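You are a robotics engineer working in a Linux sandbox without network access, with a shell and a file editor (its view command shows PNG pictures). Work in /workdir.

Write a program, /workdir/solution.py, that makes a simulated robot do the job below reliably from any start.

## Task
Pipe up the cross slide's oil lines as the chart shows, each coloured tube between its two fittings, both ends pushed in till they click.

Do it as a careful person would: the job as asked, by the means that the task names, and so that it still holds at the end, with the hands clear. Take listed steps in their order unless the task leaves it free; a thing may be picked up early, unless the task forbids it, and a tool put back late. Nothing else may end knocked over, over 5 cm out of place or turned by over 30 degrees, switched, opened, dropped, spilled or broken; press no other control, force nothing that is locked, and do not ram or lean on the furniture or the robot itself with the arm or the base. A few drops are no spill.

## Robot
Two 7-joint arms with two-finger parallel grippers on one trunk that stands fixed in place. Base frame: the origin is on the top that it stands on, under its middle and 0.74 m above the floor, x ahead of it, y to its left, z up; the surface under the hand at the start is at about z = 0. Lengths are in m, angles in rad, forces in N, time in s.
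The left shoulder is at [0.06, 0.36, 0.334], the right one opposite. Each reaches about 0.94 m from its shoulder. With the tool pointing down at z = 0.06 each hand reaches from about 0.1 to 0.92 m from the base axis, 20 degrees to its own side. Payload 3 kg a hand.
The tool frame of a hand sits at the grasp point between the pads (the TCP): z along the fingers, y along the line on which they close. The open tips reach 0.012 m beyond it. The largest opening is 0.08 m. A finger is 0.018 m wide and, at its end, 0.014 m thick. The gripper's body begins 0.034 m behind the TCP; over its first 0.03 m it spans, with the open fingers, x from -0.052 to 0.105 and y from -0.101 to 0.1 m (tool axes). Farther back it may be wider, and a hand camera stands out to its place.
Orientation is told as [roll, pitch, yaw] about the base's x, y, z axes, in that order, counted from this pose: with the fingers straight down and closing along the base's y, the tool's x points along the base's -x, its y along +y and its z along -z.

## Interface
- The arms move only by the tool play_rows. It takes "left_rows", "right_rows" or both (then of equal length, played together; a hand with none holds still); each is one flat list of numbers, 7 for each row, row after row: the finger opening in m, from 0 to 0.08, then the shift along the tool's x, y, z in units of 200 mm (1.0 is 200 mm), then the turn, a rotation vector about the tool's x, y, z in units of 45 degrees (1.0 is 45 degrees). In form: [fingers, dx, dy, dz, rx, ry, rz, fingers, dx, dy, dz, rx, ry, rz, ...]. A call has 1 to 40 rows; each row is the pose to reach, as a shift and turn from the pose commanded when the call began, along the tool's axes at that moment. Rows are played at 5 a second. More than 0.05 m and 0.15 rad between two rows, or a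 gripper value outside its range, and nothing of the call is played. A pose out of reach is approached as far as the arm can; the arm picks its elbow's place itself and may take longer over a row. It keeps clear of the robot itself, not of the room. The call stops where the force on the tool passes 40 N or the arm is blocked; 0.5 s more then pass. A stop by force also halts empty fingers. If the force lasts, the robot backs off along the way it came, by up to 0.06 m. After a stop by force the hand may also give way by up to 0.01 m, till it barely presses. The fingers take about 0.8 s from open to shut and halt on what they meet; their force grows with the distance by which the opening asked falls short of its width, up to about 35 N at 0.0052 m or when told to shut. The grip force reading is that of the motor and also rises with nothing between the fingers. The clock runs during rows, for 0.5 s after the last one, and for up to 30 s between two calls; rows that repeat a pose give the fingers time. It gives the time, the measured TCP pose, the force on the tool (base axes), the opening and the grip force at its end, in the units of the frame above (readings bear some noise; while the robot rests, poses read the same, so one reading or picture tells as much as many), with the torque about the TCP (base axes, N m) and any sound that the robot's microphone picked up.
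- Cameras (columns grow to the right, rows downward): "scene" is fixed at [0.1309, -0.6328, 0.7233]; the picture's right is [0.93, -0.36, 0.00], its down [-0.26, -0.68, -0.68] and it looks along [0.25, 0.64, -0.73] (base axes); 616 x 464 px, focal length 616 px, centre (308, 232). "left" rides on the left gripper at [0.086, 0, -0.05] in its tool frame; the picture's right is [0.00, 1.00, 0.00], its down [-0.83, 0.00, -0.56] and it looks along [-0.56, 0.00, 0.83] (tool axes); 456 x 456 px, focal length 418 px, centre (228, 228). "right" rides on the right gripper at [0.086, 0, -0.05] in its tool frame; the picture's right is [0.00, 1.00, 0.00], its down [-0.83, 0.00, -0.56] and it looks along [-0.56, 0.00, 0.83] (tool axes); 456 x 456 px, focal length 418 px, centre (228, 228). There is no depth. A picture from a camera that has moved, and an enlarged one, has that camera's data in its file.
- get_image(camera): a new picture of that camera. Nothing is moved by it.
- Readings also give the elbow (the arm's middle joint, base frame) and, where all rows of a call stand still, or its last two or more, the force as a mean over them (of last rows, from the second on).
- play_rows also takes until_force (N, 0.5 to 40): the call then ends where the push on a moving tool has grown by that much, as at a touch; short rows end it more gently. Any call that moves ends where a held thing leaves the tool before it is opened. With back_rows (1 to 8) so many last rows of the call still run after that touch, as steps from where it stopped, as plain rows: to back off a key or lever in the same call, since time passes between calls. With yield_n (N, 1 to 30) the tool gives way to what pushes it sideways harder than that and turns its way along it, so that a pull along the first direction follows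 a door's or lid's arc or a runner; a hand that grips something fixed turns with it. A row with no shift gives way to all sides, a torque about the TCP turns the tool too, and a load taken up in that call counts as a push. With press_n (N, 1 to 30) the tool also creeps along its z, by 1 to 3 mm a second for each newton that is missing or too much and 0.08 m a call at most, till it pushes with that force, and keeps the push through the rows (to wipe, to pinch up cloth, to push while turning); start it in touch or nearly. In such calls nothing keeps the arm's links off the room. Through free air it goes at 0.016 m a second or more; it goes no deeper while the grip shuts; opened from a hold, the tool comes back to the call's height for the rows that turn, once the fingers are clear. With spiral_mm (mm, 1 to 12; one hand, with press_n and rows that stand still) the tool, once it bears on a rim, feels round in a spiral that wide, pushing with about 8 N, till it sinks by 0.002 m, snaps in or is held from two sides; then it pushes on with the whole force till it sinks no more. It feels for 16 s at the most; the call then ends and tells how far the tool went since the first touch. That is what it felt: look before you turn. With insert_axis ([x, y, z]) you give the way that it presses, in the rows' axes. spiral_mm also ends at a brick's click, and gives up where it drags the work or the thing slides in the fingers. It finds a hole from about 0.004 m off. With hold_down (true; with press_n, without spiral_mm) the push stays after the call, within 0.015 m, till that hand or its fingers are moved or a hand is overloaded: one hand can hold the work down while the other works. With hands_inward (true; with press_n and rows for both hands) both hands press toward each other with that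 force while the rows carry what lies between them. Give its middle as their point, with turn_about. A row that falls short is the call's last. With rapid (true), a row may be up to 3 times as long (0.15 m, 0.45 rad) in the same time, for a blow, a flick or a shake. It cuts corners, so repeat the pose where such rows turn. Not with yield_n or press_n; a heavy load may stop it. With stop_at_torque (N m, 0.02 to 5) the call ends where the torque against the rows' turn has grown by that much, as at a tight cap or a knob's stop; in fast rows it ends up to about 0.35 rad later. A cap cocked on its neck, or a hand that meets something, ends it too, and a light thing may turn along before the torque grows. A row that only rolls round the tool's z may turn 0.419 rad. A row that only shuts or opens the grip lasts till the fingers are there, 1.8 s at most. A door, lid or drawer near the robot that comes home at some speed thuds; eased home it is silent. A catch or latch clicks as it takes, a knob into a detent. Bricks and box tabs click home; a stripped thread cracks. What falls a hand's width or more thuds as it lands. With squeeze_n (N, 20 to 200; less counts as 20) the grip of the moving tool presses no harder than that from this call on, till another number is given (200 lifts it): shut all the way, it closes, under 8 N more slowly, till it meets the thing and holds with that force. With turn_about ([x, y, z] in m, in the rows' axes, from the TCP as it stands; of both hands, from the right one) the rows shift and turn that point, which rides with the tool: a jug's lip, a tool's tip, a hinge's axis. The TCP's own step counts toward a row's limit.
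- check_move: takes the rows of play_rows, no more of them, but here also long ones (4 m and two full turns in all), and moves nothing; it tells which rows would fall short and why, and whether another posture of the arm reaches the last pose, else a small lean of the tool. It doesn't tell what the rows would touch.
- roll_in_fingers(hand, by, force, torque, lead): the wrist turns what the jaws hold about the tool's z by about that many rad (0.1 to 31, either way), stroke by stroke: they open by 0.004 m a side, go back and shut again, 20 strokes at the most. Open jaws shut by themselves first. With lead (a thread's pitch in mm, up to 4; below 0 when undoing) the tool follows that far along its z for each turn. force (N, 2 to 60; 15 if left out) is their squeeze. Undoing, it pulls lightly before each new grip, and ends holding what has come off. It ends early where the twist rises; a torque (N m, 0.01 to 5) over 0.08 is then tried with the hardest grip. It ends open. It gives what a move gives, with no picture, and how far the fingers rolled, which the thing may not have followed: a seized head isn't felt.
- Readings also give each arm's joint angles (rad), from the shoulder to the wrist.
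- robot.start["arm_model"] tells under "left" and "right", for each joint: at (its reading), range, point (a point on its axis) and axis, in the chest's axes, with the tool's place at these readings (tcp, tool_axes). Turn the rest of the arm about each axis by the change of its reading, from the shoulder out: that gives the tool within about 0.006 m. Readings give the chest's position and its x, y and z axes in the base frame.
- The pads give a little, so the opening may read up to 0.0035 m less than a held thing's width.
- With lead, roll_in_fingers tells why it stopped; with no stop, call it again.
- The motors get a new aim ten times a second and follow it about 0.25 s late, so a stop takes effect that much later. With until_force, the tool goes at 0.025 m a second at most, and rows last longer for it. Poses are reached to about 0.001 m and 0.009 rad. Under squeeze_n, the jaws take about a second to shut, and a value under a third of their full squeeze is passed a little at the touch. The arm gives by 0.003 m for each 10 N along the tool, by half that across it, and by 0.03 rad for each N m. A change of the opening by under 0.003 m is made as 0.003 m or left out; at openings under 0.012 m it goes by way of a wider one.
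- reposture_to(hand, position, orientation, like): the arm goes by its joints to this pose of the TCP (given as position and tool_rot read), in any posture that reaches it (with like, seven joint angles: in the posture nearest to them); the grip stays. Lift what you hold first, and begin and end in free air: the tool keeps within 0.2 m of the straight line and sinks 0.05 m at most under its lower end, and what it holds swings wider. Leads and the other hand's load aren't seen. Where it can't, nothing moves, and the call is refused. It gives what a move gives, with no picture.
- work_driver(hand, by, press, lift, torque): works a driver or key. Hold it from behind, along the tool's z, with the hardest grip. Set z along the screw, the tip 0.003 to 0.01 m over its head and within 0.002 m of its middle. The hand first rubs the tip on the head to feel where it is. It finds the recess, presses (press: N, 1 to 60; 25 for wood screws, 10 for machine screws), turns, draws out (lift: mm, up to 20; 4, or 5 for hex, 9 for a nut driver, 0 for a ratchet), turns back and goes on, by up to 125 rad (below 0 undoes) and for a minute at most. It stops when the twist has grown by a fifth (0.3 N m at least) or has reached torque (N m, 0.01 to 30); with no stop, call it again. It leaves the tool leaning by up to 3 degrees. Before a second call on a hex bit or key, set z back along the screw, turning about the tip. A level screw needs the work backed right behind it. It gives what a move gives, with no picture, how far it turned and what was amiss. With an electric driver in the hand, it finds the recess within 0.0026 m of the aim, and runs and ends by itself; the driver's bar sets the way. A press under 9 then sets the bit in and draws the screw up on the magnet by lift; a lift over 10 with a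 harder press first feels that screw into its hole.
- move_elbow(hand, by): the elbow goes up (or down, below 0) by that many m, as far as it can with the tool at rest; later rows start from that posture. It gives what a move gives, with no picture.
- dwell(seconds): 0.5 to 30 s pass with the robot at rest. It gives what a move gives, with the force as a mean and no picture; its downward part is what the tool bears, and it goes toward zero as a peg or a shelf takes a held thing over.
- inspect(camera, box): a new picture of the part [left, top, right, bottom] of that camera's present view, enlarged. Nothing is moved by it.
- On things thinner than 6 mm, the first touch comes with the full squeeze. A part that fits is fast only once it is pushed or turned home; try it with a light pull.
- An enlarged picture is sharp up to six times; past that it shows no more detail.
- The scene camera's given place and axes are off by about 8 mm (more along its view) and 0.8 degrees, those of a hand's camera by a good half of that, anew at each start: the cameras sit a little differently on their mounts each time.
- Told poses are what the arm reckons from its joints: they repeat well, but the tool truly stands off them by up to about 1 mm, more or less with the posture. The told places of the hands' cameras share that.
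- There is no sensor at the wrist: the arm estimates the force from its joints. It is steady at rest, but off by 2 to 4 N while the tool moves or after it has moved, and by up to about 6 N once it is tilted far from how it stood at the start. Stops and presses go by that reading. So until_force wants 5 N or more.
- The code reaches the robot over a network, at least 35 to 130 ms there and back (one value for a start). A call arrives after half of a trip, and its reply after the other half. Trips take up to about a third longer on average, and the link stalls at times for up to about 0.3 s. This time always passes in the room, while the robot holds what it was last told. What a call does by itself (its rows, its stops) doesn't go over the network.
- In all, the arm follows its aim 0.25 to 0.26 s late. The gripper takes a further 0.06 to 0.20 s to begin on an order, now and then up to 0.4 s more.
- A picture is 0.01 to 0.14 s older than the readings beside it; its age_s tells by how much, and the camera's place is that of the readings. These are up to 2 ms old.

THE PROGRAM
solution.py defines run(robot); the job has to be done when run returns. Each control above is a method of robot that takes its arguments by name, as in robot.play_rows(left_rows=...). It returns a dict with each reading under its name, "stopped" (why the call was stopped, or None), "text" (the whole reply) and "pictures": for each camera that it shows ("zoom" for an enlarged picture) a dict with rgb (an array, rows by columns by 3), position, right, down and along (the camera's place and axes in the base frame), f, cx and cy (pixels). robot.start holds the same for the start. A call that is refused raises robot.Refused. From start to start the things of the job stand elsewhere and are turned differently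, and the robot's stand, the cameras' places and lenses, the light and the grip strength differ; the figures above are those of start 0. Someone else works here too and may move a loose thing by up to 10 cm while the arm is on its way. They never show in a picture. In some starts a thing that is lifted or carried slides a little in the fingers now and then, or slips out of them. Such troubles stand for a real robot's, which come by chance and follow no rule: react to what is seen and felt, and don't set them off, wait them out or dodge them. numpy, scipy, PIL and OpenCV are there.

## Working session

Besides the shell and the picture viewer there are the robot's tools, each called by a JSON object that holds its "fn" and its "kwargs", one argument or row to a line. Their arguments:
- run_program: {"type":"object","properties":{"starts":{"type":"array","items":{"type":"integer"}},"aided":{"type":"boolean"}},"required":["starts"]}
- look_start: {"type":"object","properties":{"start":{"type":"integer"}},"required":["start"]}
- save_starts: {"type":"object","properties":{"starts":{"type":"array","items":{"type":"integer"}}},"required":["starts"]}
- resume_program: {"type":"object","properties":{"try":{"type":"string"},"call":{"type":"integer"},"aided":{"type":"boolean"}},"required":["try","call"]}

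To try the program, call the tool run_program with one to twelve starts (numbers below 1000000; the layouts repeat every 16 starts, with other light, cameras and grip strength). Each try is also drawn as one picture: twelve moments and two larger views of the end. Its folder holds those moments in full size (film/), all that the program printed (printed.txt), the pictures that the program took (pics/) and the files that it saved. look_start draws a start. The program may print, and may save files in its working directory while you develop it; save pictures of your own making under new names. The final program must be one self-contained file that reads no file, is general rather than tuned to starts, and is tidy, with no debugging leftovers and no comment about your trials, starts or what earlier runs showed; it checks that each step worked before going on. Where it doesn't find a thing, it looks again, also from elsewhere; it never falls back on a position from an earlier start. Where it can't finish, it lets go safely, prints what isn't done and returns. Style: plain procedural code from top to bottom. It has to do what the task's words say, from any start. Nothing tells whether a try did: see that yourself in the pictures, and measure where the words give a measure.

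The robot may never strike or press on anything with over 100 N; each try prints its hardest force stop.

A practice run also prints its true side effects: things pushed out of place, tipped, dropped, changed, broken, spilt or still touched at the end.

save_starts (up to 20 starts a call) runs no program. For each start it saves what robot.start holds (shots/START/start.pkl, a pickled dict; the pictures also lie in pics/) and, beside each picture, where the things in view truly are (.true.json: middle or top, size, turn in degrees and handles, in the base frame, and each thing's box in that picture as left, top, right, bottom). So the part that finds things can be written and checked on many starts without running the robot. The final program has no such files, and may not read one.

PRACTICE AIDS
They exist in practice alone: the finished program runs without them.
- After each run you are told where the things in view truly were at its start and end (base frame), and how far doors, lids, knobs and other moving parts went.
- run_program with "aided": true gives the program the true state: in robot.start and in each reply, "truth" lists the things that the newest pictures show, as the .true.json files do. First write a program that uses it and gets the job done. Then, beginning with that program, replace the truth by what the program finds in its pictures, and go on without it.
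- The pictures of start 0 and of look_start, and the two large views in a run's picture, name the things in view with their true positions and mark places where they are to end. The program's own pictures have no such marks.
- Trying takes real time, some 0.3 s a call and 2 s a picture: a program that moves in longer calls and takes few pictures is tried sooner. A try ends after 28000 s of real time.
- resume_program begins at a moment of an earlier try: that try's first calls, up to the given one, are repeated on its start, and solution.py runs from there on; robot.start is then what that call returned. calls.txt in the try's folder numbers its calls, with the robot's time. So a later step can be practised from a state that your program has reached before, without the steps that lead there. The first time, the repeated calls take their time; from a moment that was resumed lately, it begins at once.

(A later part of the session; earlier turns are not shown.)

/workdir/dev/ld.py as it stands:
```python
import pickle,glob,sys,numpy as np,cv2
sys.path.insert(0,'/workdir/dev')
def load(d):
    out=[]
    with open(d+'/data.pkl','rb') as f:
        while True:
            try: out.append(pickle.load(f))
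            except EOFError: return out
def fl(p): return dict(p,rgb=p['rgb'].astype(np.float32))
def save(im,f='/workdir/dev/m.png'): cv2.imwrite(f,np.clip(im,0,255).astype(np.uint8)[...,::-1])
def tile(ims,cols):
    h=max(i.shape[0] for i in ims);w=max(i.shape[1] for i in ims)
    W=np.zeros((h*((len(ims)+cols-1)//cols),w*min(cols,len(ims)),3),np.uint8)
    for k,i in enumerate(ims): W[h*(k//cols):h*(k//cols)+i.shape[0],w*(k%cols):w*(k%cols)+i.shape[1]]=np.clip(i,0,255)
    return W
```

```bash
cd /workdir/dev; sed -n 420,445p ../runs/030_start59/log.txt | cut -c1-300; echo; sed -n 452,466p ../runs/030_start62/log.txt | cut -c1-300; echo; sed -n 322,345p ../runs/030_start63/log.txt | cut -c1-330; grep -n -i thud ../runs/030_start{49,62}/log.txt | cut -c1-300
```

```text
[425 931] see red plug_score [([0.371, -0.028], 168, 0.56, 0.58)]
[425 931] grasp left [-0.002, 0.0, 3.142, 0.026, 1.871] [0.3694, -0.0275, 0.0134, -0.2094, 0.0] room 0.0074 reach 0.1177
[426 934] left to [0.4143, -0.0279, 0.1562, 0.0, 0.5985] miss [0, 0, 0, 3, 3, 0] q [0.34, 0.46, 0.39, 1.95, 0.23, 1.23, 0.61] F [0.0, -2.7, 1.9] w 0.08  
[427 934] study [('red', [0.3719, -0.0269], 172, 0.61, 0.2)] []
[428 937] left to [0.3699, -0.0267, 0.2261, -0.1396, 0.0] miss [0, 0, 1, -2, -2, 2] q [0.47, -0.01, 0.42, 2.38, 0.0, 0.78, 0.75] F [-1.2, -0.5, 1.1] w 0.0258  
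[430 940] left to [0.3699, -0.0267, 0.0294, -0.1396, 0.0] miss [-1, 0, 0, 0, 0, -1] q [0.6, 0.48, 0.24, 2.37, -0.36, 0.32, 1.02] F [-2.1, -2.3, 2.7] w 0.0256  
[431 942] left to [0.3699, -0.0267, 0.0134, -0.1396, 0.0] miss [0, -1, 4, -1, 0, 0] q [0.62, 0.52, 0.22, 2.35, -0.37, 0.3, 1.03] F [-1.6, -1.8, 3.6] w 0.0256 stopped in row 8 (left hand): the force on the tool changed by as much as was asked; the c 
[432 944] left fingers 0.0 0.0127 28.7 [-2.2, -1.0, 2.4]
[433 946] left to [0.3699, -0.0267, 0.1234, -0.1396, 0.0] miss [0, 0, -2, 1, -5, 2] q [0.5, 0.23, 0.37, 2.42, -0.18, 0.51, 0.89] F [-0.7, -0.3, -1.6] w 0.0127  ['stops so far: 1, the hardest at 62 N']
[433 946] spot [0.1921, 0.0997] 20 [0.041, 0.018, 0.041, 0.03, 0.25, 0.0, 0.008]
[434 954] left to [0.1995, 0.0898, 0.0554, -2.7925, 0.0] miss [0, -1, 1, 0, -5, 2] q [0.84, 0.09, 0.19, 2.99, -0.19, 0.06, -1.57] F [1.7, -0.9, -0.2] w 0.0108  ['stops so far: 1, the hardest at 62 N']
[435 955] left to [0.194, 0.1004, 0.0304, -2.7925, 0.0] miss [1, 0, 0, 2, 3, 0] q [1.11, 0.21, -0.1, 2.99, -0.31, -0.06, -1.47] F [0.8, -2.3, 0.3] w 0.0108  ['stops so far: 1, the hardest at 62 N']
[436 956] left to [0.194, 0.1004, 0.0154, -2.7925, 0.0] miss [0, 0, 7, 2, 3, 0] q [1.14, 0.26, -0.12, 2.98, -0.3, -0.1, -1.47] F [1.0, -1.2, 0.7] w 0.0108 stopped in row 5 (left hand): the force on the tool changed by as much as was asked; the c ['stops so far: 1, the hardest at 62 N']
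[437 958] left fingers 0.026 0.0258 0.0 [1.1, -1.7, 0.1]
[438 959] left to [0.1937, 0.1004, 0.0471, -2.791, 0.003] miss [0, 0, 0, 0, 0, 0] q [1.01, 0.13, -0.01, 3.01, -0.31, 0.01, -1.48] F [1.2, -3.0, 1.6] w 0.0258  ['stops so far: 1, the hardest at 62 N']
[439 961] left to [0.2029, 0.0826, 0.1621, -2.791, 0.003] miss [0, 0, 0, 0, 0, 0] q [0.82, -0.4, 0.35, 2.99, 0.25, 0.55, -1.87] F [0.2, -4.4, -0.6] w 0.0258  ['stops so far: 1, the hardest at 62 N']
[440 961] scene put [] [0.203, 0.0829, 0.1621, -2.791]
[440 961] ===== red IN
[442 968] left to [0.2429, 0.0997, 0.3602, 0.0, 0.5985] miss [0, 1, -1, 3, 2, -2] q [0.02, -0.56, 0.59, 2.43, 0.56, 1.76, 0.4] F [0.8, -0.8, 0.9] w 0.08  ['stops so far: 1, the hardest at 62 N']
[443 968] see red plug_score [([0.189, 0.097], 60, 0.71, 0.11)]
[443 968] grasp right [0.012, 0.0, 0.0, 0.026, 0.0] [0.1831, 0.0863, 0.0134, 1.0472, 0.0] room 0.0204 reach 0.0501
[444 972] left to [0.4, 0.58, 0.38, 0.0, 0.5985] miss [2, 0, 2, -3, -1, 0] q [-0.38, -0.12, -0.05, 2.05, -0.25, 1.75, -0.41] F [-0.5, -1.5, 0.4] w 0.08  ['stops so far: 1, the hardest at 62 N']
[445 977] right to [0.2323, 0.0971, 0.1562, 0.0, 0.5985] miss [-1, 0, 0, 1, 4, -6] q [0.26, 0.37, 0.81, 2.23, 0.3, 0.98, 0.86] F [4.0, 1.9, 0.5] w 0.08  ['stops so far: 1, the hardest at 62 N']
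[446 977] study [('red', [0.1894, 0.0976], 60, 0.8, 0.14)] []
[447 981] right to [0.1831, 0.0868, 0.2263, 1.0472, 0.0] miss [1, -1, 0, 2, -10, 2] q [0.51, -0.14, 0.8, 2.49, 0.15, 0.75, 0.14] F [3.0, 1.6, -4.1] w 0.0256  ['stops so far: 1, the hardest at 62 N']
[449 984] right to [0.1831, 0.0868, 0.0294, 1.0472, 0.0] miss [-1, -1, -1, -1, 3, -4] q [0.75, 0.48, 0.44, 2.44, -0.67, 0.33, 0.74] F [2.0, 0.7, -2.3] w 0.0256  ['stops so far: 1, the hardest at 62 N']

[451 990] right fingers 0.0 0.0118 43.7 [1.7, 1.9, 3.3]
[452 991] left fingers 0.026 0.026 0.0 [0.6, -1.8, 2.0]
[453 993] left to [0.4787, 0.3067, 0.2549, -1.5708, -0.8203] miss [0, 0, 0, 0, 2, 0] q [-0.22, -0.16, 0.06, 2.53, 0.92, 1.15, -2.3] F [0.4, -2.4, 1.2] w 0.026  
[454 998] left to [0.4, 0.58, 0.38, 0.0, 0.5985] miss [1, 0, 1, -2, 3, -2] q [-1.01, -0.14, 0.54, 2.06, -0.2, 1.74, -0.48] F [0.3, -0.2, 1.2] w 0.0796  
[455 1000] left repostured [-0.22, -0.13, -0.22, 2.06, -0.26, 1.75, -0.39] [0.4003, 0.5798, 0.3801, 0.0028, 0.593, 0.0033] None
[456 1002] right to [0.32, 0.2496, 0.166, 0.0, 0.0] miss [0, -1, 0, 4, -2, 0] q [1.44, 0.56, -0.31, 1.76, 0.21, 0.86, 1.03] F [1.1, 0.6, 0.6] w 0.011  
[457 1004] right to [0.32, 0.2496, 0.073, 0.0, 0.0] miss [0, 1, 0, -5, 0, 0] q [1.4, 0.72, -0.25, 1.74, 0.26, 0.71, 1.02] F [-0.8, 1.0, 2.2] w 0.011  
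[459 1006] right to [0.32, 0.2496, 0.062, 0.0, 0.0] miss [0, 1, 1, 4, 0, 0] q [1.39, 0.74, -0.25, 1.74, 0.26, 0.7, 1.0] F [-0.8, -0.7, 4.2] w 0.011  
[460 1010] PRESS IN -2.8 ['the right : [0.0, -0.0003, -0.0069]', 'heard: snap', 'stops so far: 1, the hardest at 40 N', 'stopped in row 5 (right hand): the force on the tool passed '] [-0.2, 0.3, -0.9] 0.011
[461 1011] right fingers 0.026 0.026 0.0 [0.3, 0.1, 1.9]
[462 1012] right to [0.3199, 0.2499, 0.0751, 0.005, 0.004] miss [0, -1, 0, 0, 0, 0] q [1.39, 0.71, -0.24, 1.75, 0.25, 0.71, 1.0] F [0.9, 0.1, 0.0] w 0.026  ['stops so far: 1, the hardest at 40 N']
[463 1014] right fingers 0.04 0.0401 0.1 [0.8, 0.1, 0.0]
[464 1016] right to [0.3199, 0.2499, 0.1351, 0.005, 0.004] miss [0, 0, 0, 0, 0, 0] q [1.4, 0.6, -0.26, 1.76, 0.21, 0.8, 1.03] F [0.2, -1.4, -0.3] w 0.0401  ['stops so far: 1, the hardest at 40 N']
[465 1018] right to [0.3199, 0.2499, 0.2151, 0.005, 0.004] miss [-1, 0, 0, 0, 0, 0] q [1.41, 0.48, -0.28, 1.73, 0.16, 0.95, 1.06] F [0.7, 0.0, -1.6] w 0.0401  ['stops so far: 1, the hardest at 40 N']
[466 1018] scene seated [] [0.3191, 0.2503, 0.2155, 0.005]

[309 570] see red plug_score [([0.199, -0.128], 0, 0.64, 0.1), ([0.202, -0.179], 0, 0.61, 0.06)]
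[309 570] grasp right [0.01, 0.25, 0.0, 0.026, 0.5] [0.1888, -0.1276, 0.0153, 0.0, 0.25] room 0.0704 reach 0.0179
[310 572] right to [0.2422, -0.1276, 0.1562, 0.0, 0.5985] miss [1, 1, 0, -3, 2, 2] q [0.2, -0.16, 0.52, 2.73, 0.51, 1.1, 0.33] F [-0.2, 1.2, 0.8] w 0.08  
[311 572] study [('red', [0.1983, -0.1286], 0, 0.8, 0.04)] []
[312 575] right to [0.211, -0.0866, 0.1564, 0.0, 0.0] miss [-1, -1, 0, -2, 0, -2] q [0.39, -0.48, 0.84, 2.96, 0.64, 0.61, 0.63] F [0.4, 1.0, 0.5] w 0.0256  
[314 578] right to [0.1878, -0.1286, 0.0313, 0.0, 0.25] miss [0, 0, 0, 2, -2, -2] q [0.34, 0.2, 0.7, 2.98, 0.54, 0.16, 0.49] F [0.7, 0.6, 0.5] w 0.0256  
[315 580] right to [0.1878, -0.1286, 0.0153, 0.0, 0.25] miss [0, 0, 0, 3, 0, 4] q [0.38, 0.29, 0.63, 2.96, 0.5, 0.09, 0.5] F [-0.1, 1.8, 0.5] w 0.0256  
[316 581] right fingers 0.0 0.0129 28.6 [0.8, 0.7, 2.0]
[317 583] right to [0.1975, -0.1111, 0.1253, 0.0, 0.25] miss [0, 0, 0, 3, 1, 4] q [0.33, -0.33, 0.77, 2.96, 0.74, 0.7, 0.42] F [0.1, 0.7, 0.5] w 0.0129  
[318 590] right to [0.2886, -0.0082, 0.4857, 1.5708, -0.8203] miss [0, 1, -1, -6, 5, 0] q [0.86, -0.77, 0.0, 2.61, 0.74, 0.78, -1.1] F [-0.2, -0.9, -2.0] w 0.0127  
[319 594] left to [0.3078, 0.0721, 0.5405, 0.0, -0.3491] miss [-1, 0, 0, -4, -2, 1] q [-0.24, -1.3, 0.51, 2.61, 1.32, 1.34, 0.16] F [-1.3, 1.4, 1.3] w 0.0395  
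[320 597] left to [0.2813, 0.0158, 0.4933, 0.0, -0.3491] miss [0, 0, 0, -4, -2, 1] q [-0.16, -1.38, 0.7, 2.67, 1.48, 1.23, 0.23] F [0.0, 0.4, 1.0] w 0.0395  
[322 598] left fingers 0.0 0.0122 29.3 [-6.2, -0.2, 2.5]
[323 601] right fingers 0.026 0.0256 0.1 [-1.7, 0.3, -1.7]
[324 602] right to [0.2886, -0.0885, 0.5169, 1.5708, -0.8203] miss [-2, 0, 1, -1, -14, -3] q [0.78, -0.99, -0.11, 2.64, 0.63, 1.0, -1.1] F [0.2, 1.0, -3.6] w 0.0256  
[325 606] right to [0.4, -0.58, 0.38, 0.0, 0.5985] miss [-52, 229, 62, 752, -636, 0] q [0.13, -0.9, -0.08, 2.55, -0.04, 1.46, -0.67] F [-7.5, 25.9, 4.8] w 0.0764 stopped in row 12 (left hand): the force on the tool passed its limit at 52 N (the reading ['stops so far: 1, the hardest at 52 N']
[326 607] right repostured [0.11, -0.83, -0.09, 2.5, -0.06, 1.49, -0.65] [0.3568, -0.3644, 0.4414, 0.7087, 0.014, 0.019] stopped (right hand): the force on the tool passed its limit at 52 N (the readings are from after the stop); the commanded pose is now the measured one
[326 607] spot [0.3331, 0.5169] -68 [0.041, 0.068, 0.039, 0.059, 0.25, 0.0, 0.006]
[327 612] left to [0.3435, 0.5605, 0.336, -0.35, -0.3491] miss [-4, 4, 1, 7, -2, -2] q [-0.51, -0.77, -0.24, 2.79, 0.17, 0.93, -1.13] F [-0.1, 0.3, 0.8] w 0.0108  ['stops so far: 2, the hardest at 52 N']
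[328 612] scene hang [] [0.3393, 0.5646, 0.3371, -0.3427]
[329 617] left to [0.4315, 0.2853, 0.1607, -0.35, -0.3491] miss [-1, 1, 0, -3, -2, -2] q [0.25, -0.18, 0.1, 2.95, 0.72, 0.03, -0.72] F [0.5, -0.7, 0.4] w 0.0108  ['stops so far: 2, the hardest at 52 N']
[330 617] scene laid [] [0.4309, 0.2862, 0.1608, -0.3527]
[331 619] left to [0.4315, 0.2853, 0.1707, -0.35, -0.3491] miss [0, 0, 0, -2, 3, 5] q [0.14, -0.23, 0.19, 2.96, 0.61, 0.08, -0.62] F [1.9, 0.7, -1.0] w 0.0108  ['stops so far: 2, the hardest at 52 N']
[332 621] left to [0.4197, 0.2876, 0.0777, -0.35, -0.3491] miss [0, -1, 0, 2, -3, 0] q [0.72, 0.2, -0.32, 2.63, 2.26, 0.05, -2.18] F [-0.6, 0.3, 0.6] w 0.0108  ['stops so far: 2, the hardest at 52 N']
../runs/030_start49/log.txt:275:[276 622] left to [0.4439, 0.4344, 0.3602, 0.0, 0.5985] miss [0, 0, 0, -1, 1, 9] q [-0.51, -0.12, 0.35, 2.09, -0.06, 1.75, -0.16] F [-1.0, -0.7, -2.8] w 0.0799  ['heard: thud']
../runs/030_start62/log.txt:55:[43 96] left to [0.2893, 0.0065, 0.4839, -1.5708, -0.8203] miss [0, 1, 0, 8, -2, 1] q [1.09, -0.8, -0.18, 2.64, 0.54, 0.68, -0.96] F [0.5, -1.5, 2.5] w 0.0123  ['heard: thud']
```

```bash
cd /workdir/dev; python att.py ../runs/030_start48 ../runs/030_start63 | cut -c1-300
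```

```text
## /030_start48
[34 53] yellow 1 r:shift(0.35,0.0)@0.227,0.251,y-0.4 w012 spot[.181,.076]
[88 189] yellow WAY r:GIVE(0.00,0.0)@0.206,-0.097,y1.0 high11
[99 209] yellow WAY l:neck(0.00,3.1)@0.229,-0.054,y-2.1 high5 w0
[112 238] yellow WAY r:neck(0.00,0.0)@0.229,-0.054,y1.0 high4 w0
[125 267] yellow WAY l:neck(0.00,-0.7)@0.228,-0.054,y0.3 high5 w000
[138 298] yellow WAY w012 POP spot[.312,-.086] nosnap SNAP
[175 387] yellow WAY w011 POP spot[.175,-.072] SNAP
[207 454] yellow WAY r:GIVE(0.25,0.0)@0.151,-0.069,y0.6 high11
[218 472] yellow WAY l:neck(0.00,3.1)@0.179,-0.039,y-2.3 high13
[230 499] yellow WAY r:neck(0.00,0.0)@0.192,-0.026,y0.8 high4 w0
[244 529] yellow WAY l:neck(0.00,-0.3)@0.198,-0.037,y0.3 high5 w002 spot[.378,.384]
[299 646] black 5 l:shift(0.35,0.7)@0.258,-0.224,y-0.8 nostudy
[303 652] black 5 l:tube(0.00,0.0)@0.310,-0.267,y0.2 w002 spot[.174,-.093]
[321 693] black 5 l:neck(0.00,-0.3)@0.318,0.107,y0.3 high5 w0
[333 714] black 5 r:neck(0.00,0.0)@0.327,0.089,y0.0 high5 w0
[347 742] black 5 l:neck(0.00,0.0)@0.325,0.100,y0.2 high5 w0
[360 768] black 5 r:neck(0.00,-0.3)@0.324,0.099,y-0.1 high5 w0
[373 794] black 5 l:tube(0.00,0.3)@0.154,-0.053,y-3.8 w012 spot[.344,-.335]
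[391 838] black 5 l:tube(0.00,0.0)@0.343,-0.327,y-3.6 high13
[405 874] black 5 l:tube(0.00,0.0)@0.362,-0.337,y-3.6 w002 spot[.280,-.133]
[425 927] black 5 l:neck(0.00,0.0)@0.325,0.100,y0.2 high5 w0
[437 950] black 5 r:neck(0.00,0.0)@0.323,0.102,y0.2 high4 w0
[450 976] black 5 l:neck(0.00,-0.3)@0.325,0.100,y-0.1 high5 w0
[463 1002] black 5 r:neck(0.00,-0.3)@0.324,0.099,y-0.1 high5 w0
[476 1028] black 5 l:tube(0.00,0.0)@0.217,-0.084,y-4.0 w002 spot[.404,-.291]
[494 1072] orange 4 l:neck(0.70,0.0)@0.223,0.365,y-0.2 nostudy
[499 1082] orange 4 l:neck(0.70,0.7)@0.220,0.313,y0.5 w001 spot[.375,.481]
[584 1260] red OUT l:GIVE(0.25,0.0)@0.254,-0.248,y0.4 w012 w011 spot[.156,.117] nosnap SNAP
[625 1348] red IN r:shift(0.35,0.0)@0.164,0.146,y0.0 w012 spot[.175,.087]
[672 1439] green 2 l:GIVE(0.00,0.0)@0.353,-0.252,y-4.4 high11
[686 1472] green 2 r:GIVE(0.00,0.0)@0.327,-0.250,y1.3 high11
[700 1504] green 2 r:neck(0.00,0.0)@0.338,-0.205,y1.9 w003 spot[.535,-.356]
[717 1536] green 2 r:GIVE(0.00,0.0)@0.536,-0.371,y2.3 high11
[763 1633] green GIB r:shift(0.00,-0.7)@0.343,0.336,y3.1 high10
[776 1662] green GIB l:neck(0.70,3.5)@0.315,0.316,y1.0 w002 spot[.216,-.093]
[940 1917] black 5 l:neck(0.00,-0.3)@0.325,0.101,y-0.1 high6
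[956 1956] black 5 r:neck(0.00,-0.3)@0.326,0.097,y-0.1 high8
[968 1981] black 5 l:neck(0.00,-0.3)@0.209,0.100,y-2.9 w011 spot[.214,-.097]
## /030_start63
[161 332] orange 4 l:shift(0.70,0.0)@0.254,0.382,y-0.4 w012 spot[.283,.559]
[211 433] orange STOP r:GIVE(0.00,0.0)@0.409,-0.178,y1.9 w011
[224 457] orange STOP POP l:GIVE(0.00,0.0)@0.427,-0.119,y-1.9 nostudy check
[260 490] orange 4 l:GIVE(0.00,0.0)@0.454,-0.098,y-0.4 nostudy
[266 507] orange 4 r:GIVE(0.00,0.0)@0.387,-0.460,y0.2 nostudy
[275 524] orange 4 r:GIVE(0.00,0.0)@0.491,-0.478,y-0.4 nostudy
[279 529] orange 4 r:GIVE(0.00,0.0)@0.534,-0.501,y-0.4 nostudy
[283 534] orange 4 r:GIVE(0.00,0.0)@0.528,-0.534,y-0.4 nostudy
[287 539] orange 4 r:GIVE(0.00,0.0)@0.540,-0.559,y-0.4 nostudy
[291 544] orange 4 r:GIVE(0.00,0.0)@0.534,-0.582,y-0.4 nostudy
[295 550] orange 4 r:GIVE(0.00,0.0)@0.528,-0.611,y-0.4 nostudy
[299 555] orange 4 r:GIVE(0.00,0.0)@0.540,-0.638,y-0.4 nostudy
[303 560] orange 4 r:GIVE(0.00,0.0)@0.532,-0.662,y-0.4 nostudy
[307 565] red OUT r:GIVE(0.25,0.0)@0.189,-0.128,y0.0 w012 w012 LIMIT40 spot[.333,.516] nosnap nosnap nosnap spot[.246,.600]
[358 695] red OUT l:GIVE(0.00,0.0)@0.260,0.592,y-0.4 w012 w014 spot[.224,.138] spot[.185,-.017]
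[390 772] red OUT l:GIVE(0.00,0.0)@0.324,-0.016,y-1.9 w012 w015 spot[.390,-.171]
[418 850] red OUT r:GIVE(0.00,0.0)@0.397,-0.186,y1.5 high12
[429 870] red OUT r:GIVE(0.00,0.0)@0.384,-0.090,y2.1 w014
[441 899] red OUT l:GIVE(0.00,0.0)@0.383,-0.092,y-4.2 w012 w019 spot[.426,-.233] high12
[472 982] red OUT l:GIVE(0.00,0.0)@0.389,-0.200,y-1.7 w012 w016 spot[.338,-.275]
[501 1063] red OUT r:GIVE(0.00,0.0)@0.361,-0.220,y0.8 w015
[547 1163] red IN l:shift(0.35,0.0)@0.423,0.394,y1.7 w011 spot[.359,.452]
```

```bash
cd /workdir/dev; sed -n 205,275p ../runs/030_start63/log.txt | sed -e 's/ q \[[^]]*\]//' | cut -c1-220; cat t23.py
```

```text
[195 402] left to [0.289, 0.0862, 0.515, -1.5708, -0.8203] miss [0, -1, 1, 1, 3, 3] F [0.3, 0.8, 1.1] w 0.0264  
[196 406] left to [0.4, 0.58, 0.38, 0.0, 0.5985] miss [1, 0, 0, -2, 3, 0] F [-0.7, -1.8, -1.7] w 0.0794  
[196 406] spot [0.3961, -0.1478] 108 [0.115, 0.171, 0.015, 0.07, 0.25, 0.0, 0.017]
[197 410] right to [0.4336, -0.1754, 0.336, 1.0, 0.0] miss [0, 1, 0, -1, -5, 2] F [-0.8, 0.5, 1.1] w 0.0127  
[198 410] scene hang [] [0.4335, -0.1743, 0.3357, 0.999]
[199 415] right to [0.3189, 0.09, 0.156, 1.0, 0.0] miss [0, -1, 0, 0, 0, 0] F [-0.8, 1.4, 0.5] w 0.0127  
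[200 415] scene laid [] [0.3191, 0.0891, 0.1562, 1.0]
[201 416] right to [0.3189, 0.09, 0.166, 1.0, 0.0] miss [0, 1, 0, 0, 0, 0] F [-0.3, 1.2, -1.1] w 0.0127  
[202 418] right to [0.3189, 0.09, 0.073, 1.0, 0.0] miss [-1, -1, 1, 0, 0, 0] F [0.1, 1.2, 1.1] w 0.0127  
[204 421] right to [0.3189, 0.09, 0.062, 1.0, 0.0] miss [0, -1, 3, 0, 0, -2] F [-0.3, 0.5, 1.5] w 0.0127 stopped in row 7 (right hand): the force on the tool changed by as much as was asked; the  
[205 424] PRESS 4 -0.7 ['the right : [-0.0004, -0.0005, -0.007]', 'heard: snap'] [-0.5, -0.9, 1.4] 0.0127
[206 426] right fingers 0.026 0.0256 0.0 [0.3, 1.3, 1.4]
[207 427] right to [0.3184, 0.0892, 0.0775, 1.002, -0.007] miss [0, 0, 0, 0, 0, 1] F [1.3, 1.0, -0.3] w 0.0256  
[208 429] right fingers 0.07 0.0703 0.1 [0.9, 1.0, -0.1]
[209 431] right to [0.3184, 0.0892, 0.1375, 1.002, -0.007] miss [0, 0, 0, 0, 0, 1] F [0.4, 1.0, -0.5] w 0.0705  
[210 433] right to [0.3184, 0.0892, 0.2175, 1.002, -0.007] miss [-1, 0, 0, 0, 0, 1] F [-0.3, 0.3, 1.4] w 0.0705  
[211 433] scene seated [] [0.3178, 0.0888, 0.2176, 1.002]
[211 433] ===== orange STOP
[212 436] right to [0.439, -0.1478, 0.3602, 0.0, 0.5985] miss [0, 0, 1, -3, -1, 0] F [-1.3, 2.3, -0.9] w 0.08  
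[213 436] see orange plug_score [([0.405, -0.166], 108, 0.62, 0.23)]
[213 436] grasp right [0.012, 0.0, 0.0, 0.026, 0.0] [0.4091, -0.1781, 0.0134, 1.885, 0.0] room 0.0377 reach 0.1138
[214 439] right to [0.4481, -0.1662, 0.1562, 0.0, 0.5985] miss [1, 0, -1, -3, 2, -2] F [-0.5, 2.2, 0.6] w 0.08  
[215 439] study [('orange', [0.4042, -0.1667], 110, 0.79, 0.28)] []
[216 444] right to [0.4085, -0.1784, 0.1556, 1.9199, 0.0] miss [0, 0, 1, 5, -5, -5] F [0.4, 0.8, 1.7] w 0.0262  
[218 447] right to [0.4085, -0.1784, 0.0294, 1.9199, 0.0] miss [-1, 0, -1, 2, 3, 5] F [-0.3, 1.6, 1.3] w 0.0262  
[219 449] right to [0.4085, -0.1784, 0.0134, 1.9199, 0.0] miss [0, -1, 0, -5, 3, -3] F [-0.5, 1.8, 1.4] w 0.0262  
[220 450] right fingers 0.0 0.0116 29.3 [-1.1, 1.9, 1.0]
[221 452] right to [0.4085, -0.1784, 0.1234, 1.9199, 0.0] miss [0, 0, 0, 3, -5, -2] F [-1.0, 1.6, -2.4] w 0.0029  
[222 454] right fingers 0.026 0.0258 0.0 [-1.0, 1.5, -2.1]
[223 455] right to [0.4083, -0.1781, 0.1485, 1.923, -0.005] miss [0, 0, 0, -1, 0, 0] F [-0.2, 0.9, -0.4] w 0.0258  
[224 457] right to [0.4083, -0.1781, 0.2635, 1.923, -0.005] miss [1, 1, 0, 1, 0, 0] F [-0.7, 1.4, -0.2] w 0.0258  
[224 457] ===== orange STOP
[225 461] right to [0.4481, -0.1662, 0.3602, 0.0, 0.5985] miss [0, 0, 0, 2, -1, -6] F [-0.8, 2.2, 0.1] w 0.08  ['heard: pop']
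[226 461] see orange plug_score []
[227 464] right to [0.3229, -0.11, 0.3602, 0.0, 0.5985] miss [0, 0, 0, 0, 3, 2] F [-0.2, 1.1, 0.6] w 0.08  
[228 464] see orange plug_score [([0.423, -0.131], -108, 0.49, 0.19)]
[228 464] grasp left [0.012, 0.0, 0.0, 0.026, 0.0] [0.4272, -0.1195, 0.0134, -1.885, 0.0] room 0.0199 reach 0.1723
[229 468] right to [0.4, -0.58, 0.38, 0.0, 0.5985] miss [-2, 0, 0, -2, 1, 3] F [-1.0, 2.0, -0.8] w 0.08  
[230 473] left to [0.4662, -0.1314, 0.1562, 0.0, 0.5985] miss [0, -1, 0, -3, 2, 0] F [0.8, -1.1, -1.0] w 0.0794  
[231 473] study [] []
[232 477] left to [0.3552, 0.2486, 0.2623, -0.9, -0.2] miss [-1, 0, 0, 5, 1, 0] F [0.0, -0.7, -1.2] w 0.0794  
[239 480] left to [0.2713, 0.1864, 0.2833, -0.3, -0.05] miss [0, 0, 0, 0, -1, -2] F [1.7, -0.2, -0.6] w 0.0794  
[246 484] left to [0.4, 0.58, 0.38, 0.0, 0.5985] miss [0, 0, 1, -3, 0, 2] F [-1.5, -1.6, -0.6] w 0.0794  
[247 488] right to [0.2713, 0.1137, 0.2833, 0.3, -0.05] miss [1, 0, -2, -2, -1, -7] F [-0.8, 0.5, 0.6] w 0.08  
[254 490] right to [0.2916, 0.0275, 0.2623, 0.9, -0.2] miss [0, 0, -1, 2, -1, 7] F [0.0, 0.2, -0.5] w 0.08  
[260 490] CHECK 5:0.54/0.5 SCREW:0.59/0.0 1:0.48/-0.5 WAY:0.48/0.0 4:0.12/3.5
[260 490] ===== orange 4
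[261 496] right to [0.4662, -0.1314, 0.3602, 0.0, 0.5985] miss [0, 0, 0, -4, -1, -2] F [-1.1, 1.5, 0.4] w 0.08  
[262 496] see orange plug_score [([0.465, -0.103], -24, 0.51, 0.25)]
[262 496] grasp left [0.012, 0.0, 0.0, 0.026, 0.0] [0.4539, -0.0978, 0.0134, -0.4189, 0.0] room 0.0074 reach 0.1423
[263 500] right to [0.4, -0.58, 0.38, 0.0, 0.5985] miss [0, 0, 0, 2, -1, 5] F [-0.7, 1.5, -0.1] w 0.08  
[264 502] right repostured [-0.21, -0.13, -0.22, 2.06, -0.27, 1.75, -0.4] [0.3999, -0.58, 0.38, 0.0037, 0.593, -0.0025] None
[265 507] left to [0.5082, -0.1029, 0.2162, 0.0, 0.5985] miss [2, 0, 0, 5, -1, 0] F [-0.2, -0.3, -1.4] w 0.0794  
[266 507] study [] []
[266 507] ===== orange 4
[267 509] left to [0.4971, -0.0914, 0.3602, 0.0, 0.5985] miss [0, 1, 0, -3, 0, -4] F [0.7, -1.9, -3.0] w 0.0794  
[268 509] see orange plug_score []
[268 509] see orange tube_score [([0.373, -0.165], 48, 0.47, 0.04), ([0.288, -0.177], 24, 0.42, 0.26)]
[269 512] left to [0.3229, 0.01, 0.3602, 0.0, 0.5985] miss [1, 0, 0, 1, 4, -2] F [-0.2, -1.0, -0.7] w 0.0794  
[270 512] see orange plug_score []
[270 512] see orange tube_score [([0.285, -0.178], 24, 0.41, 0.29), ([0.21, -0.178], 84, 0.4, 0.53), ([0.208, -0.128], 84, 0.39, 0.41), ([0.363, -0.174], 24, 0.37, 0.14)]
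[271 517] left to [0.4, 0.58, 0.38, 0.0, 0.5985] miss [-1, 0, 3, 2, -1, 3] F [0.0, -1.7, -2.0] w 0.0794  
[272 520] right to [0.3229, -0.27, 0.3602, 0.0, 0.5985] miss [1, 0, 1, -3, 4, 2] F [0.2, 0.6, 0.2] w 0.08  
[273 520] see orange plug_score [([0.4, -0.457], 12, 0.35, 0.32)]
[273 520] grasp right [0.012, 0.0, 0.0, 0.026, 0.0] [0.3873, -0.4599, 0.0134, 0.2094, 0.0] room 0.1267 reach 0.0649
[274 524] right to [0.4424, -0.4573, 0.1562, 0.0, 0.5985] miss [-1, 0, -1, -5, 6, 4] F [0.0, 1.5, -0.6] w 0.08  
[275 524] study [] []
[275 524] ===== orange 4
[276 526] right to [0.4424, -0.4573, 0.3602, 0.0, 0.5985] miss [-1, 1, 0, 5, -6, 0] F [-0.2, 1.7, -1.6] w 0.08  
[277 526] see orange plug_score [([0.502, -0.483], -24, 0.4, 0.1)]
[277 526] grasp right [0.012, 0.0, 0.0, 0.026, 0.0] [0.491, -0.478, 0.0134, -0.4189, 0.0] room 0.1694 reach 0.1651
from ld import *
L=load(sys.argv[1]); lo,hi=map(int,sys.argv[2].split('-'))
P=[e for e in L if lo<=e['call']<=hi and 'pic' in e]
print([(e['tag'],e['call']) for e in P])
save(tile([e['pic']['rgb'] for e in P],4))
```

```bash
cd /workdir/dev; python t23.py ../runs/030_start63 212-283
```

```text
[('look', 213), ('study', 215), ('look', 226), ('look', 228), ('study', 231), ('whole', 233), ('whole', 240), ('whole', 248), ('whole', 255), ('look', 262), ('study', 266), ('look', 268), ('look', 270), ('look', 273), ('study', 275), ('look', 277), ('study', 279), ('look', 281), ('study', 283)]
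```

View /workdir/dev/m.png

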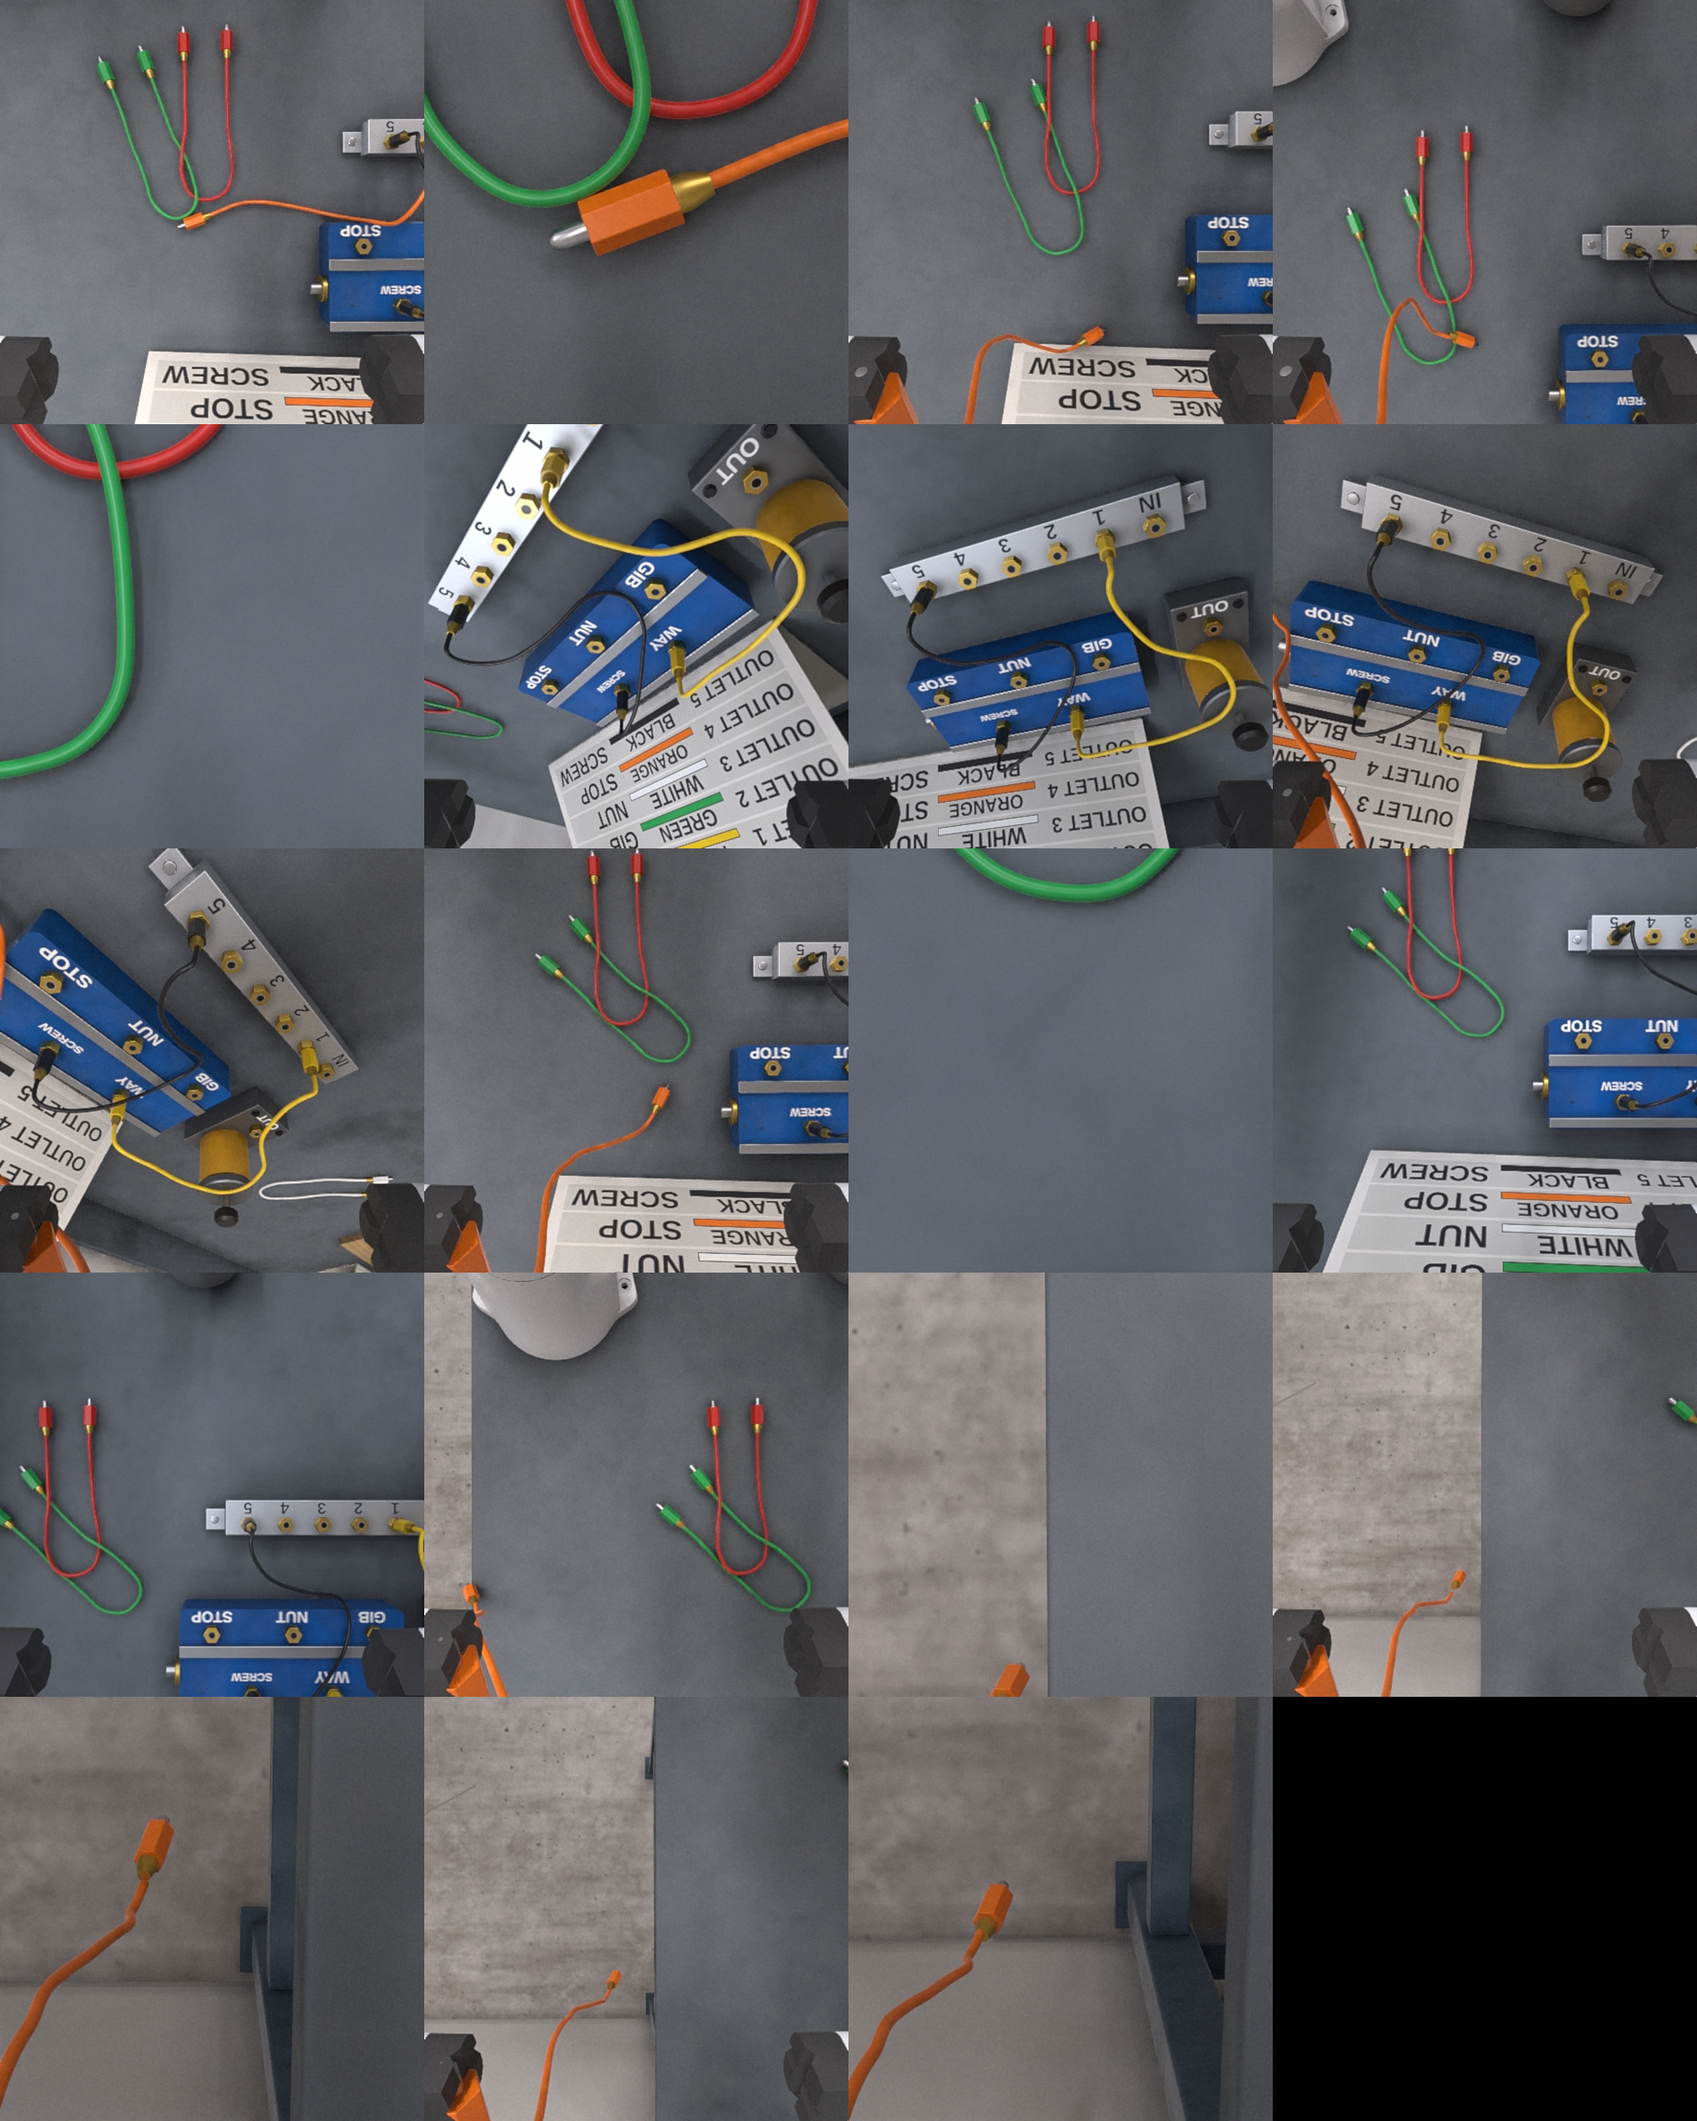

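```bash
cd /workdir/dev; python t23.py ../runs/030_start48 86-250
```

```text
[('look', 90), ('study', 92), ('look', 101), ('study', 104), ('look', 114), ('study', 117), ('look', 127), ('study', 130), ('look', 140), ('look', 142), ('look', 144), ('look', 146), ('hover', 161), ('failed', 164), ('hover', 167), ('look', 177), ('look', 179), ('look', 181), ('look', 184), ('hover', 199), ('look', 209), ('study', 211), ('look', 220), ('study', 223), ('look', 233), ('study', 236), ('look', 246), ('study', 249)]
```

View /workdir/dev/m.png

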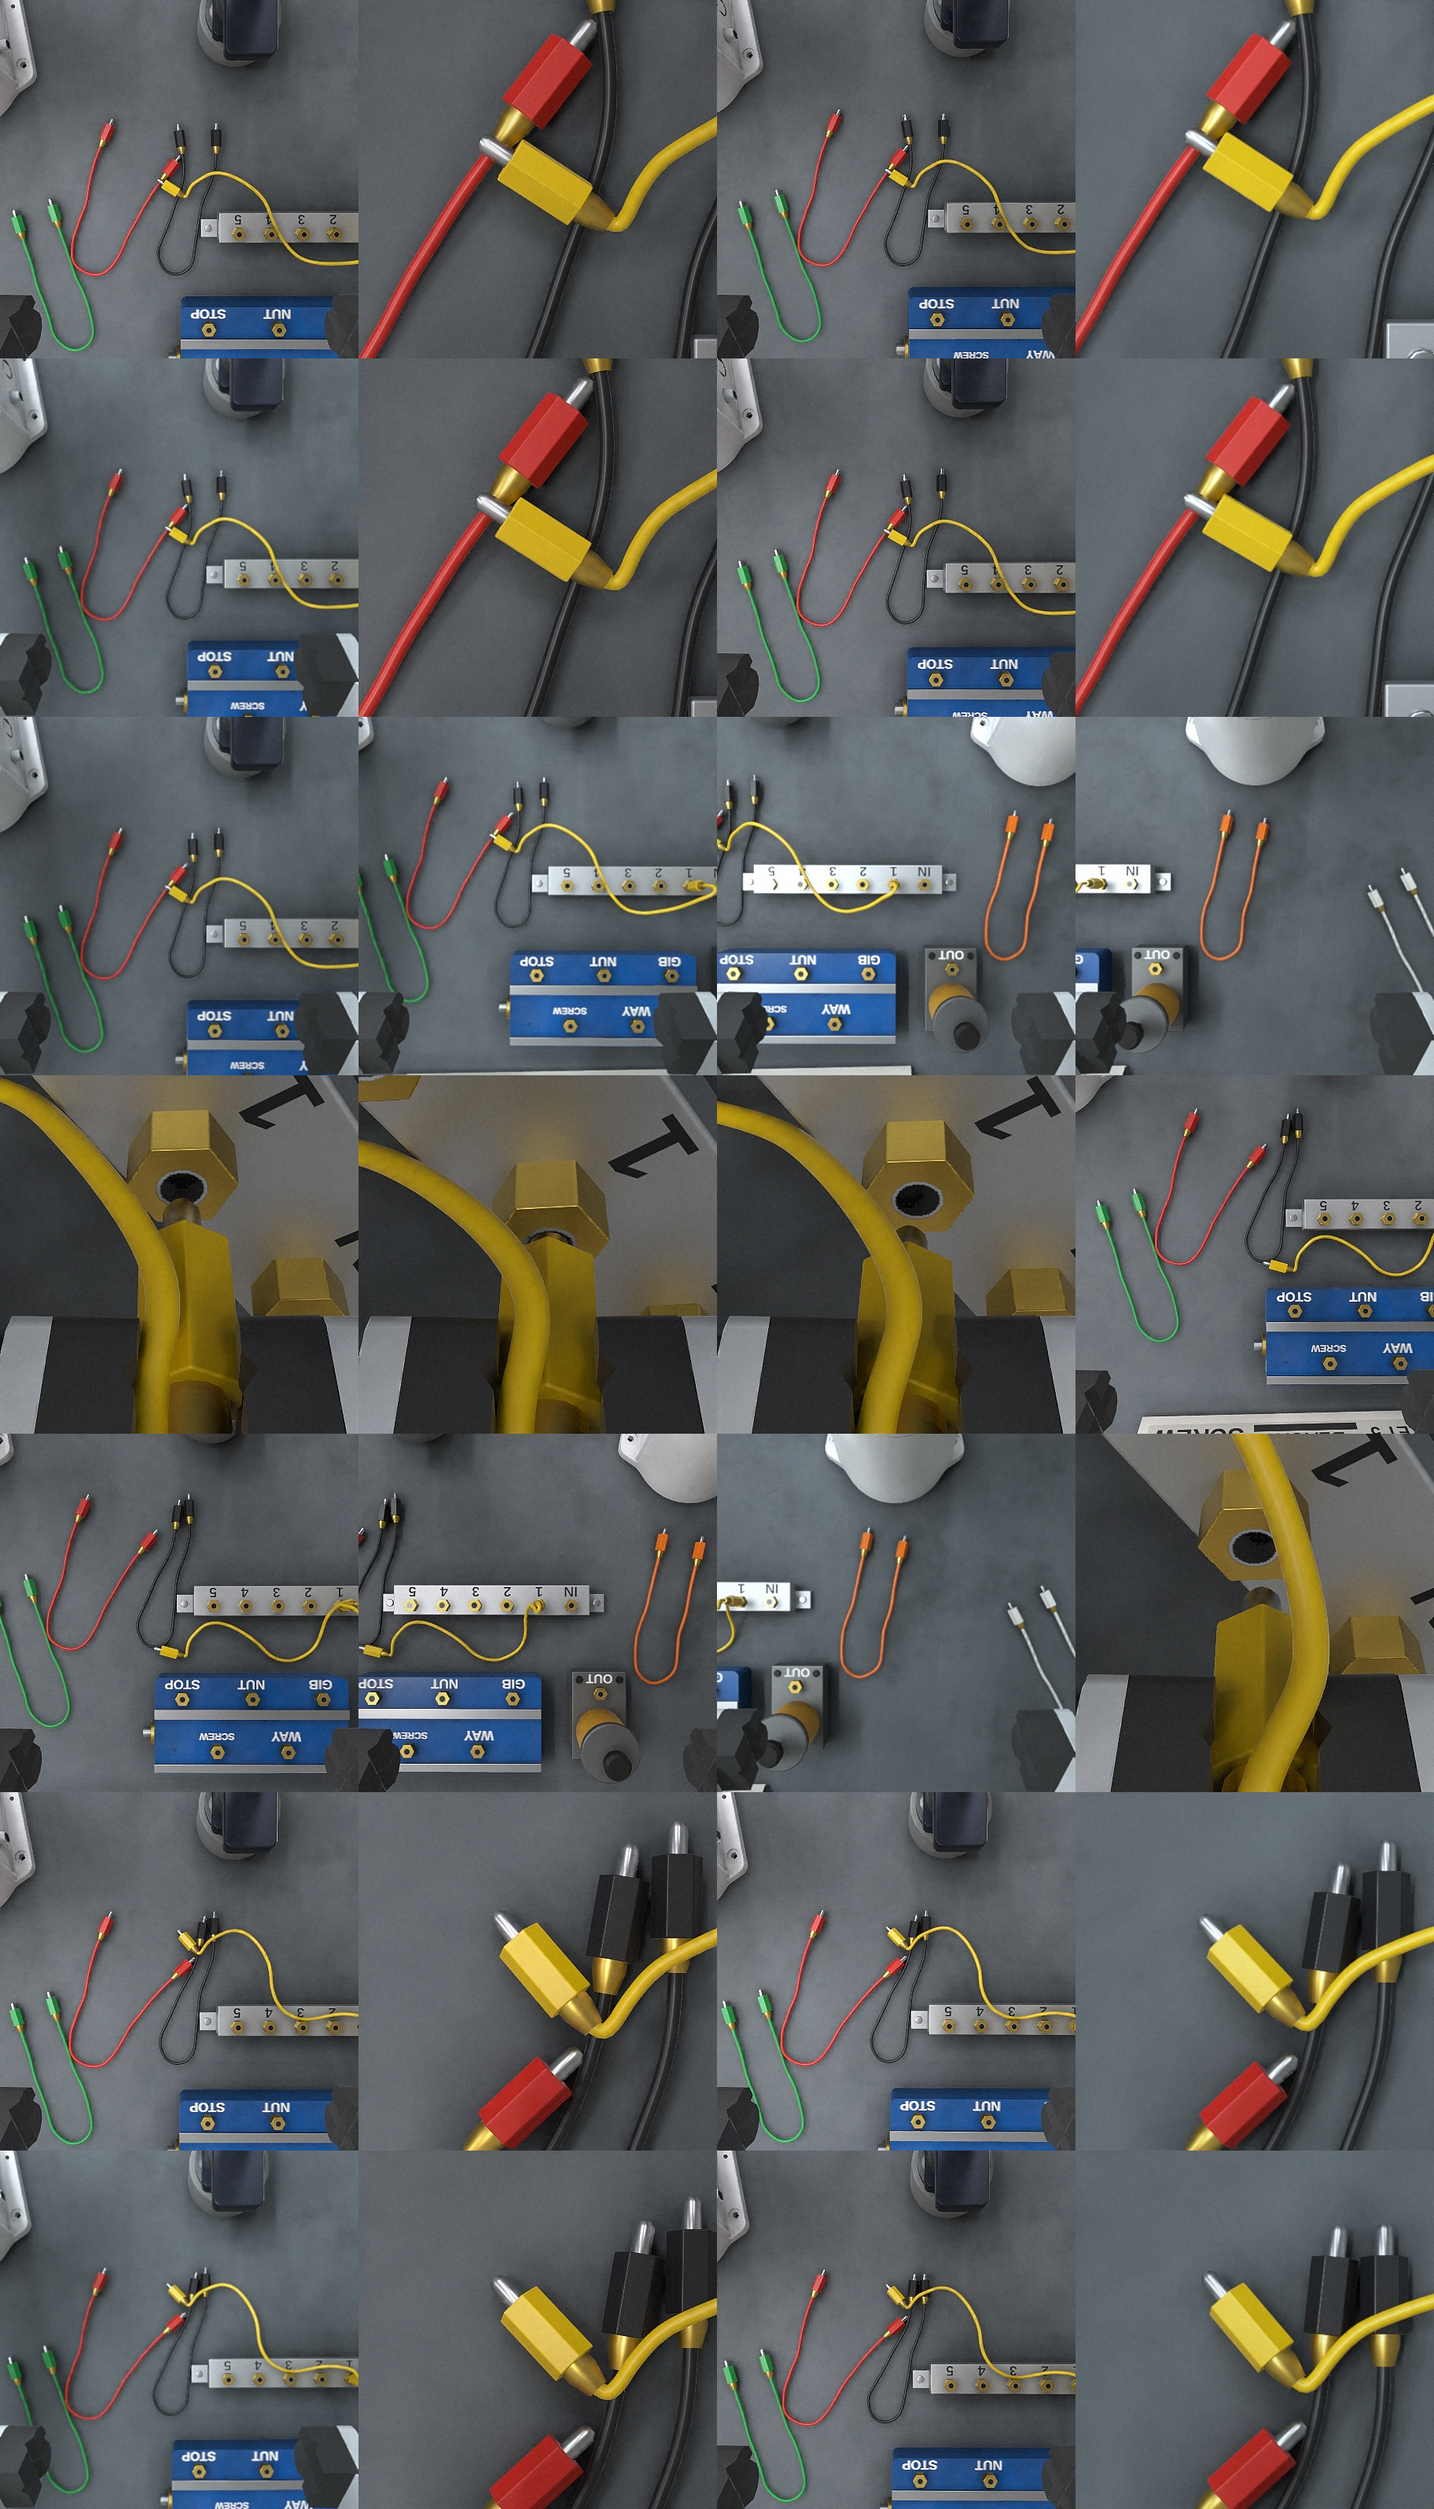

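```bash
cd /workdir/dev; python t23.py ../runs/030_start48 299-400
```

```text
[('look', 301), ('study', 303), ('look', 306), ('look', 323), ('study', 325), ('look', 335), ('study', 339), ('look', 349), ('study', 352), ('look', 362), ('study', 365), ('look', 375), ('look', 395)]
```

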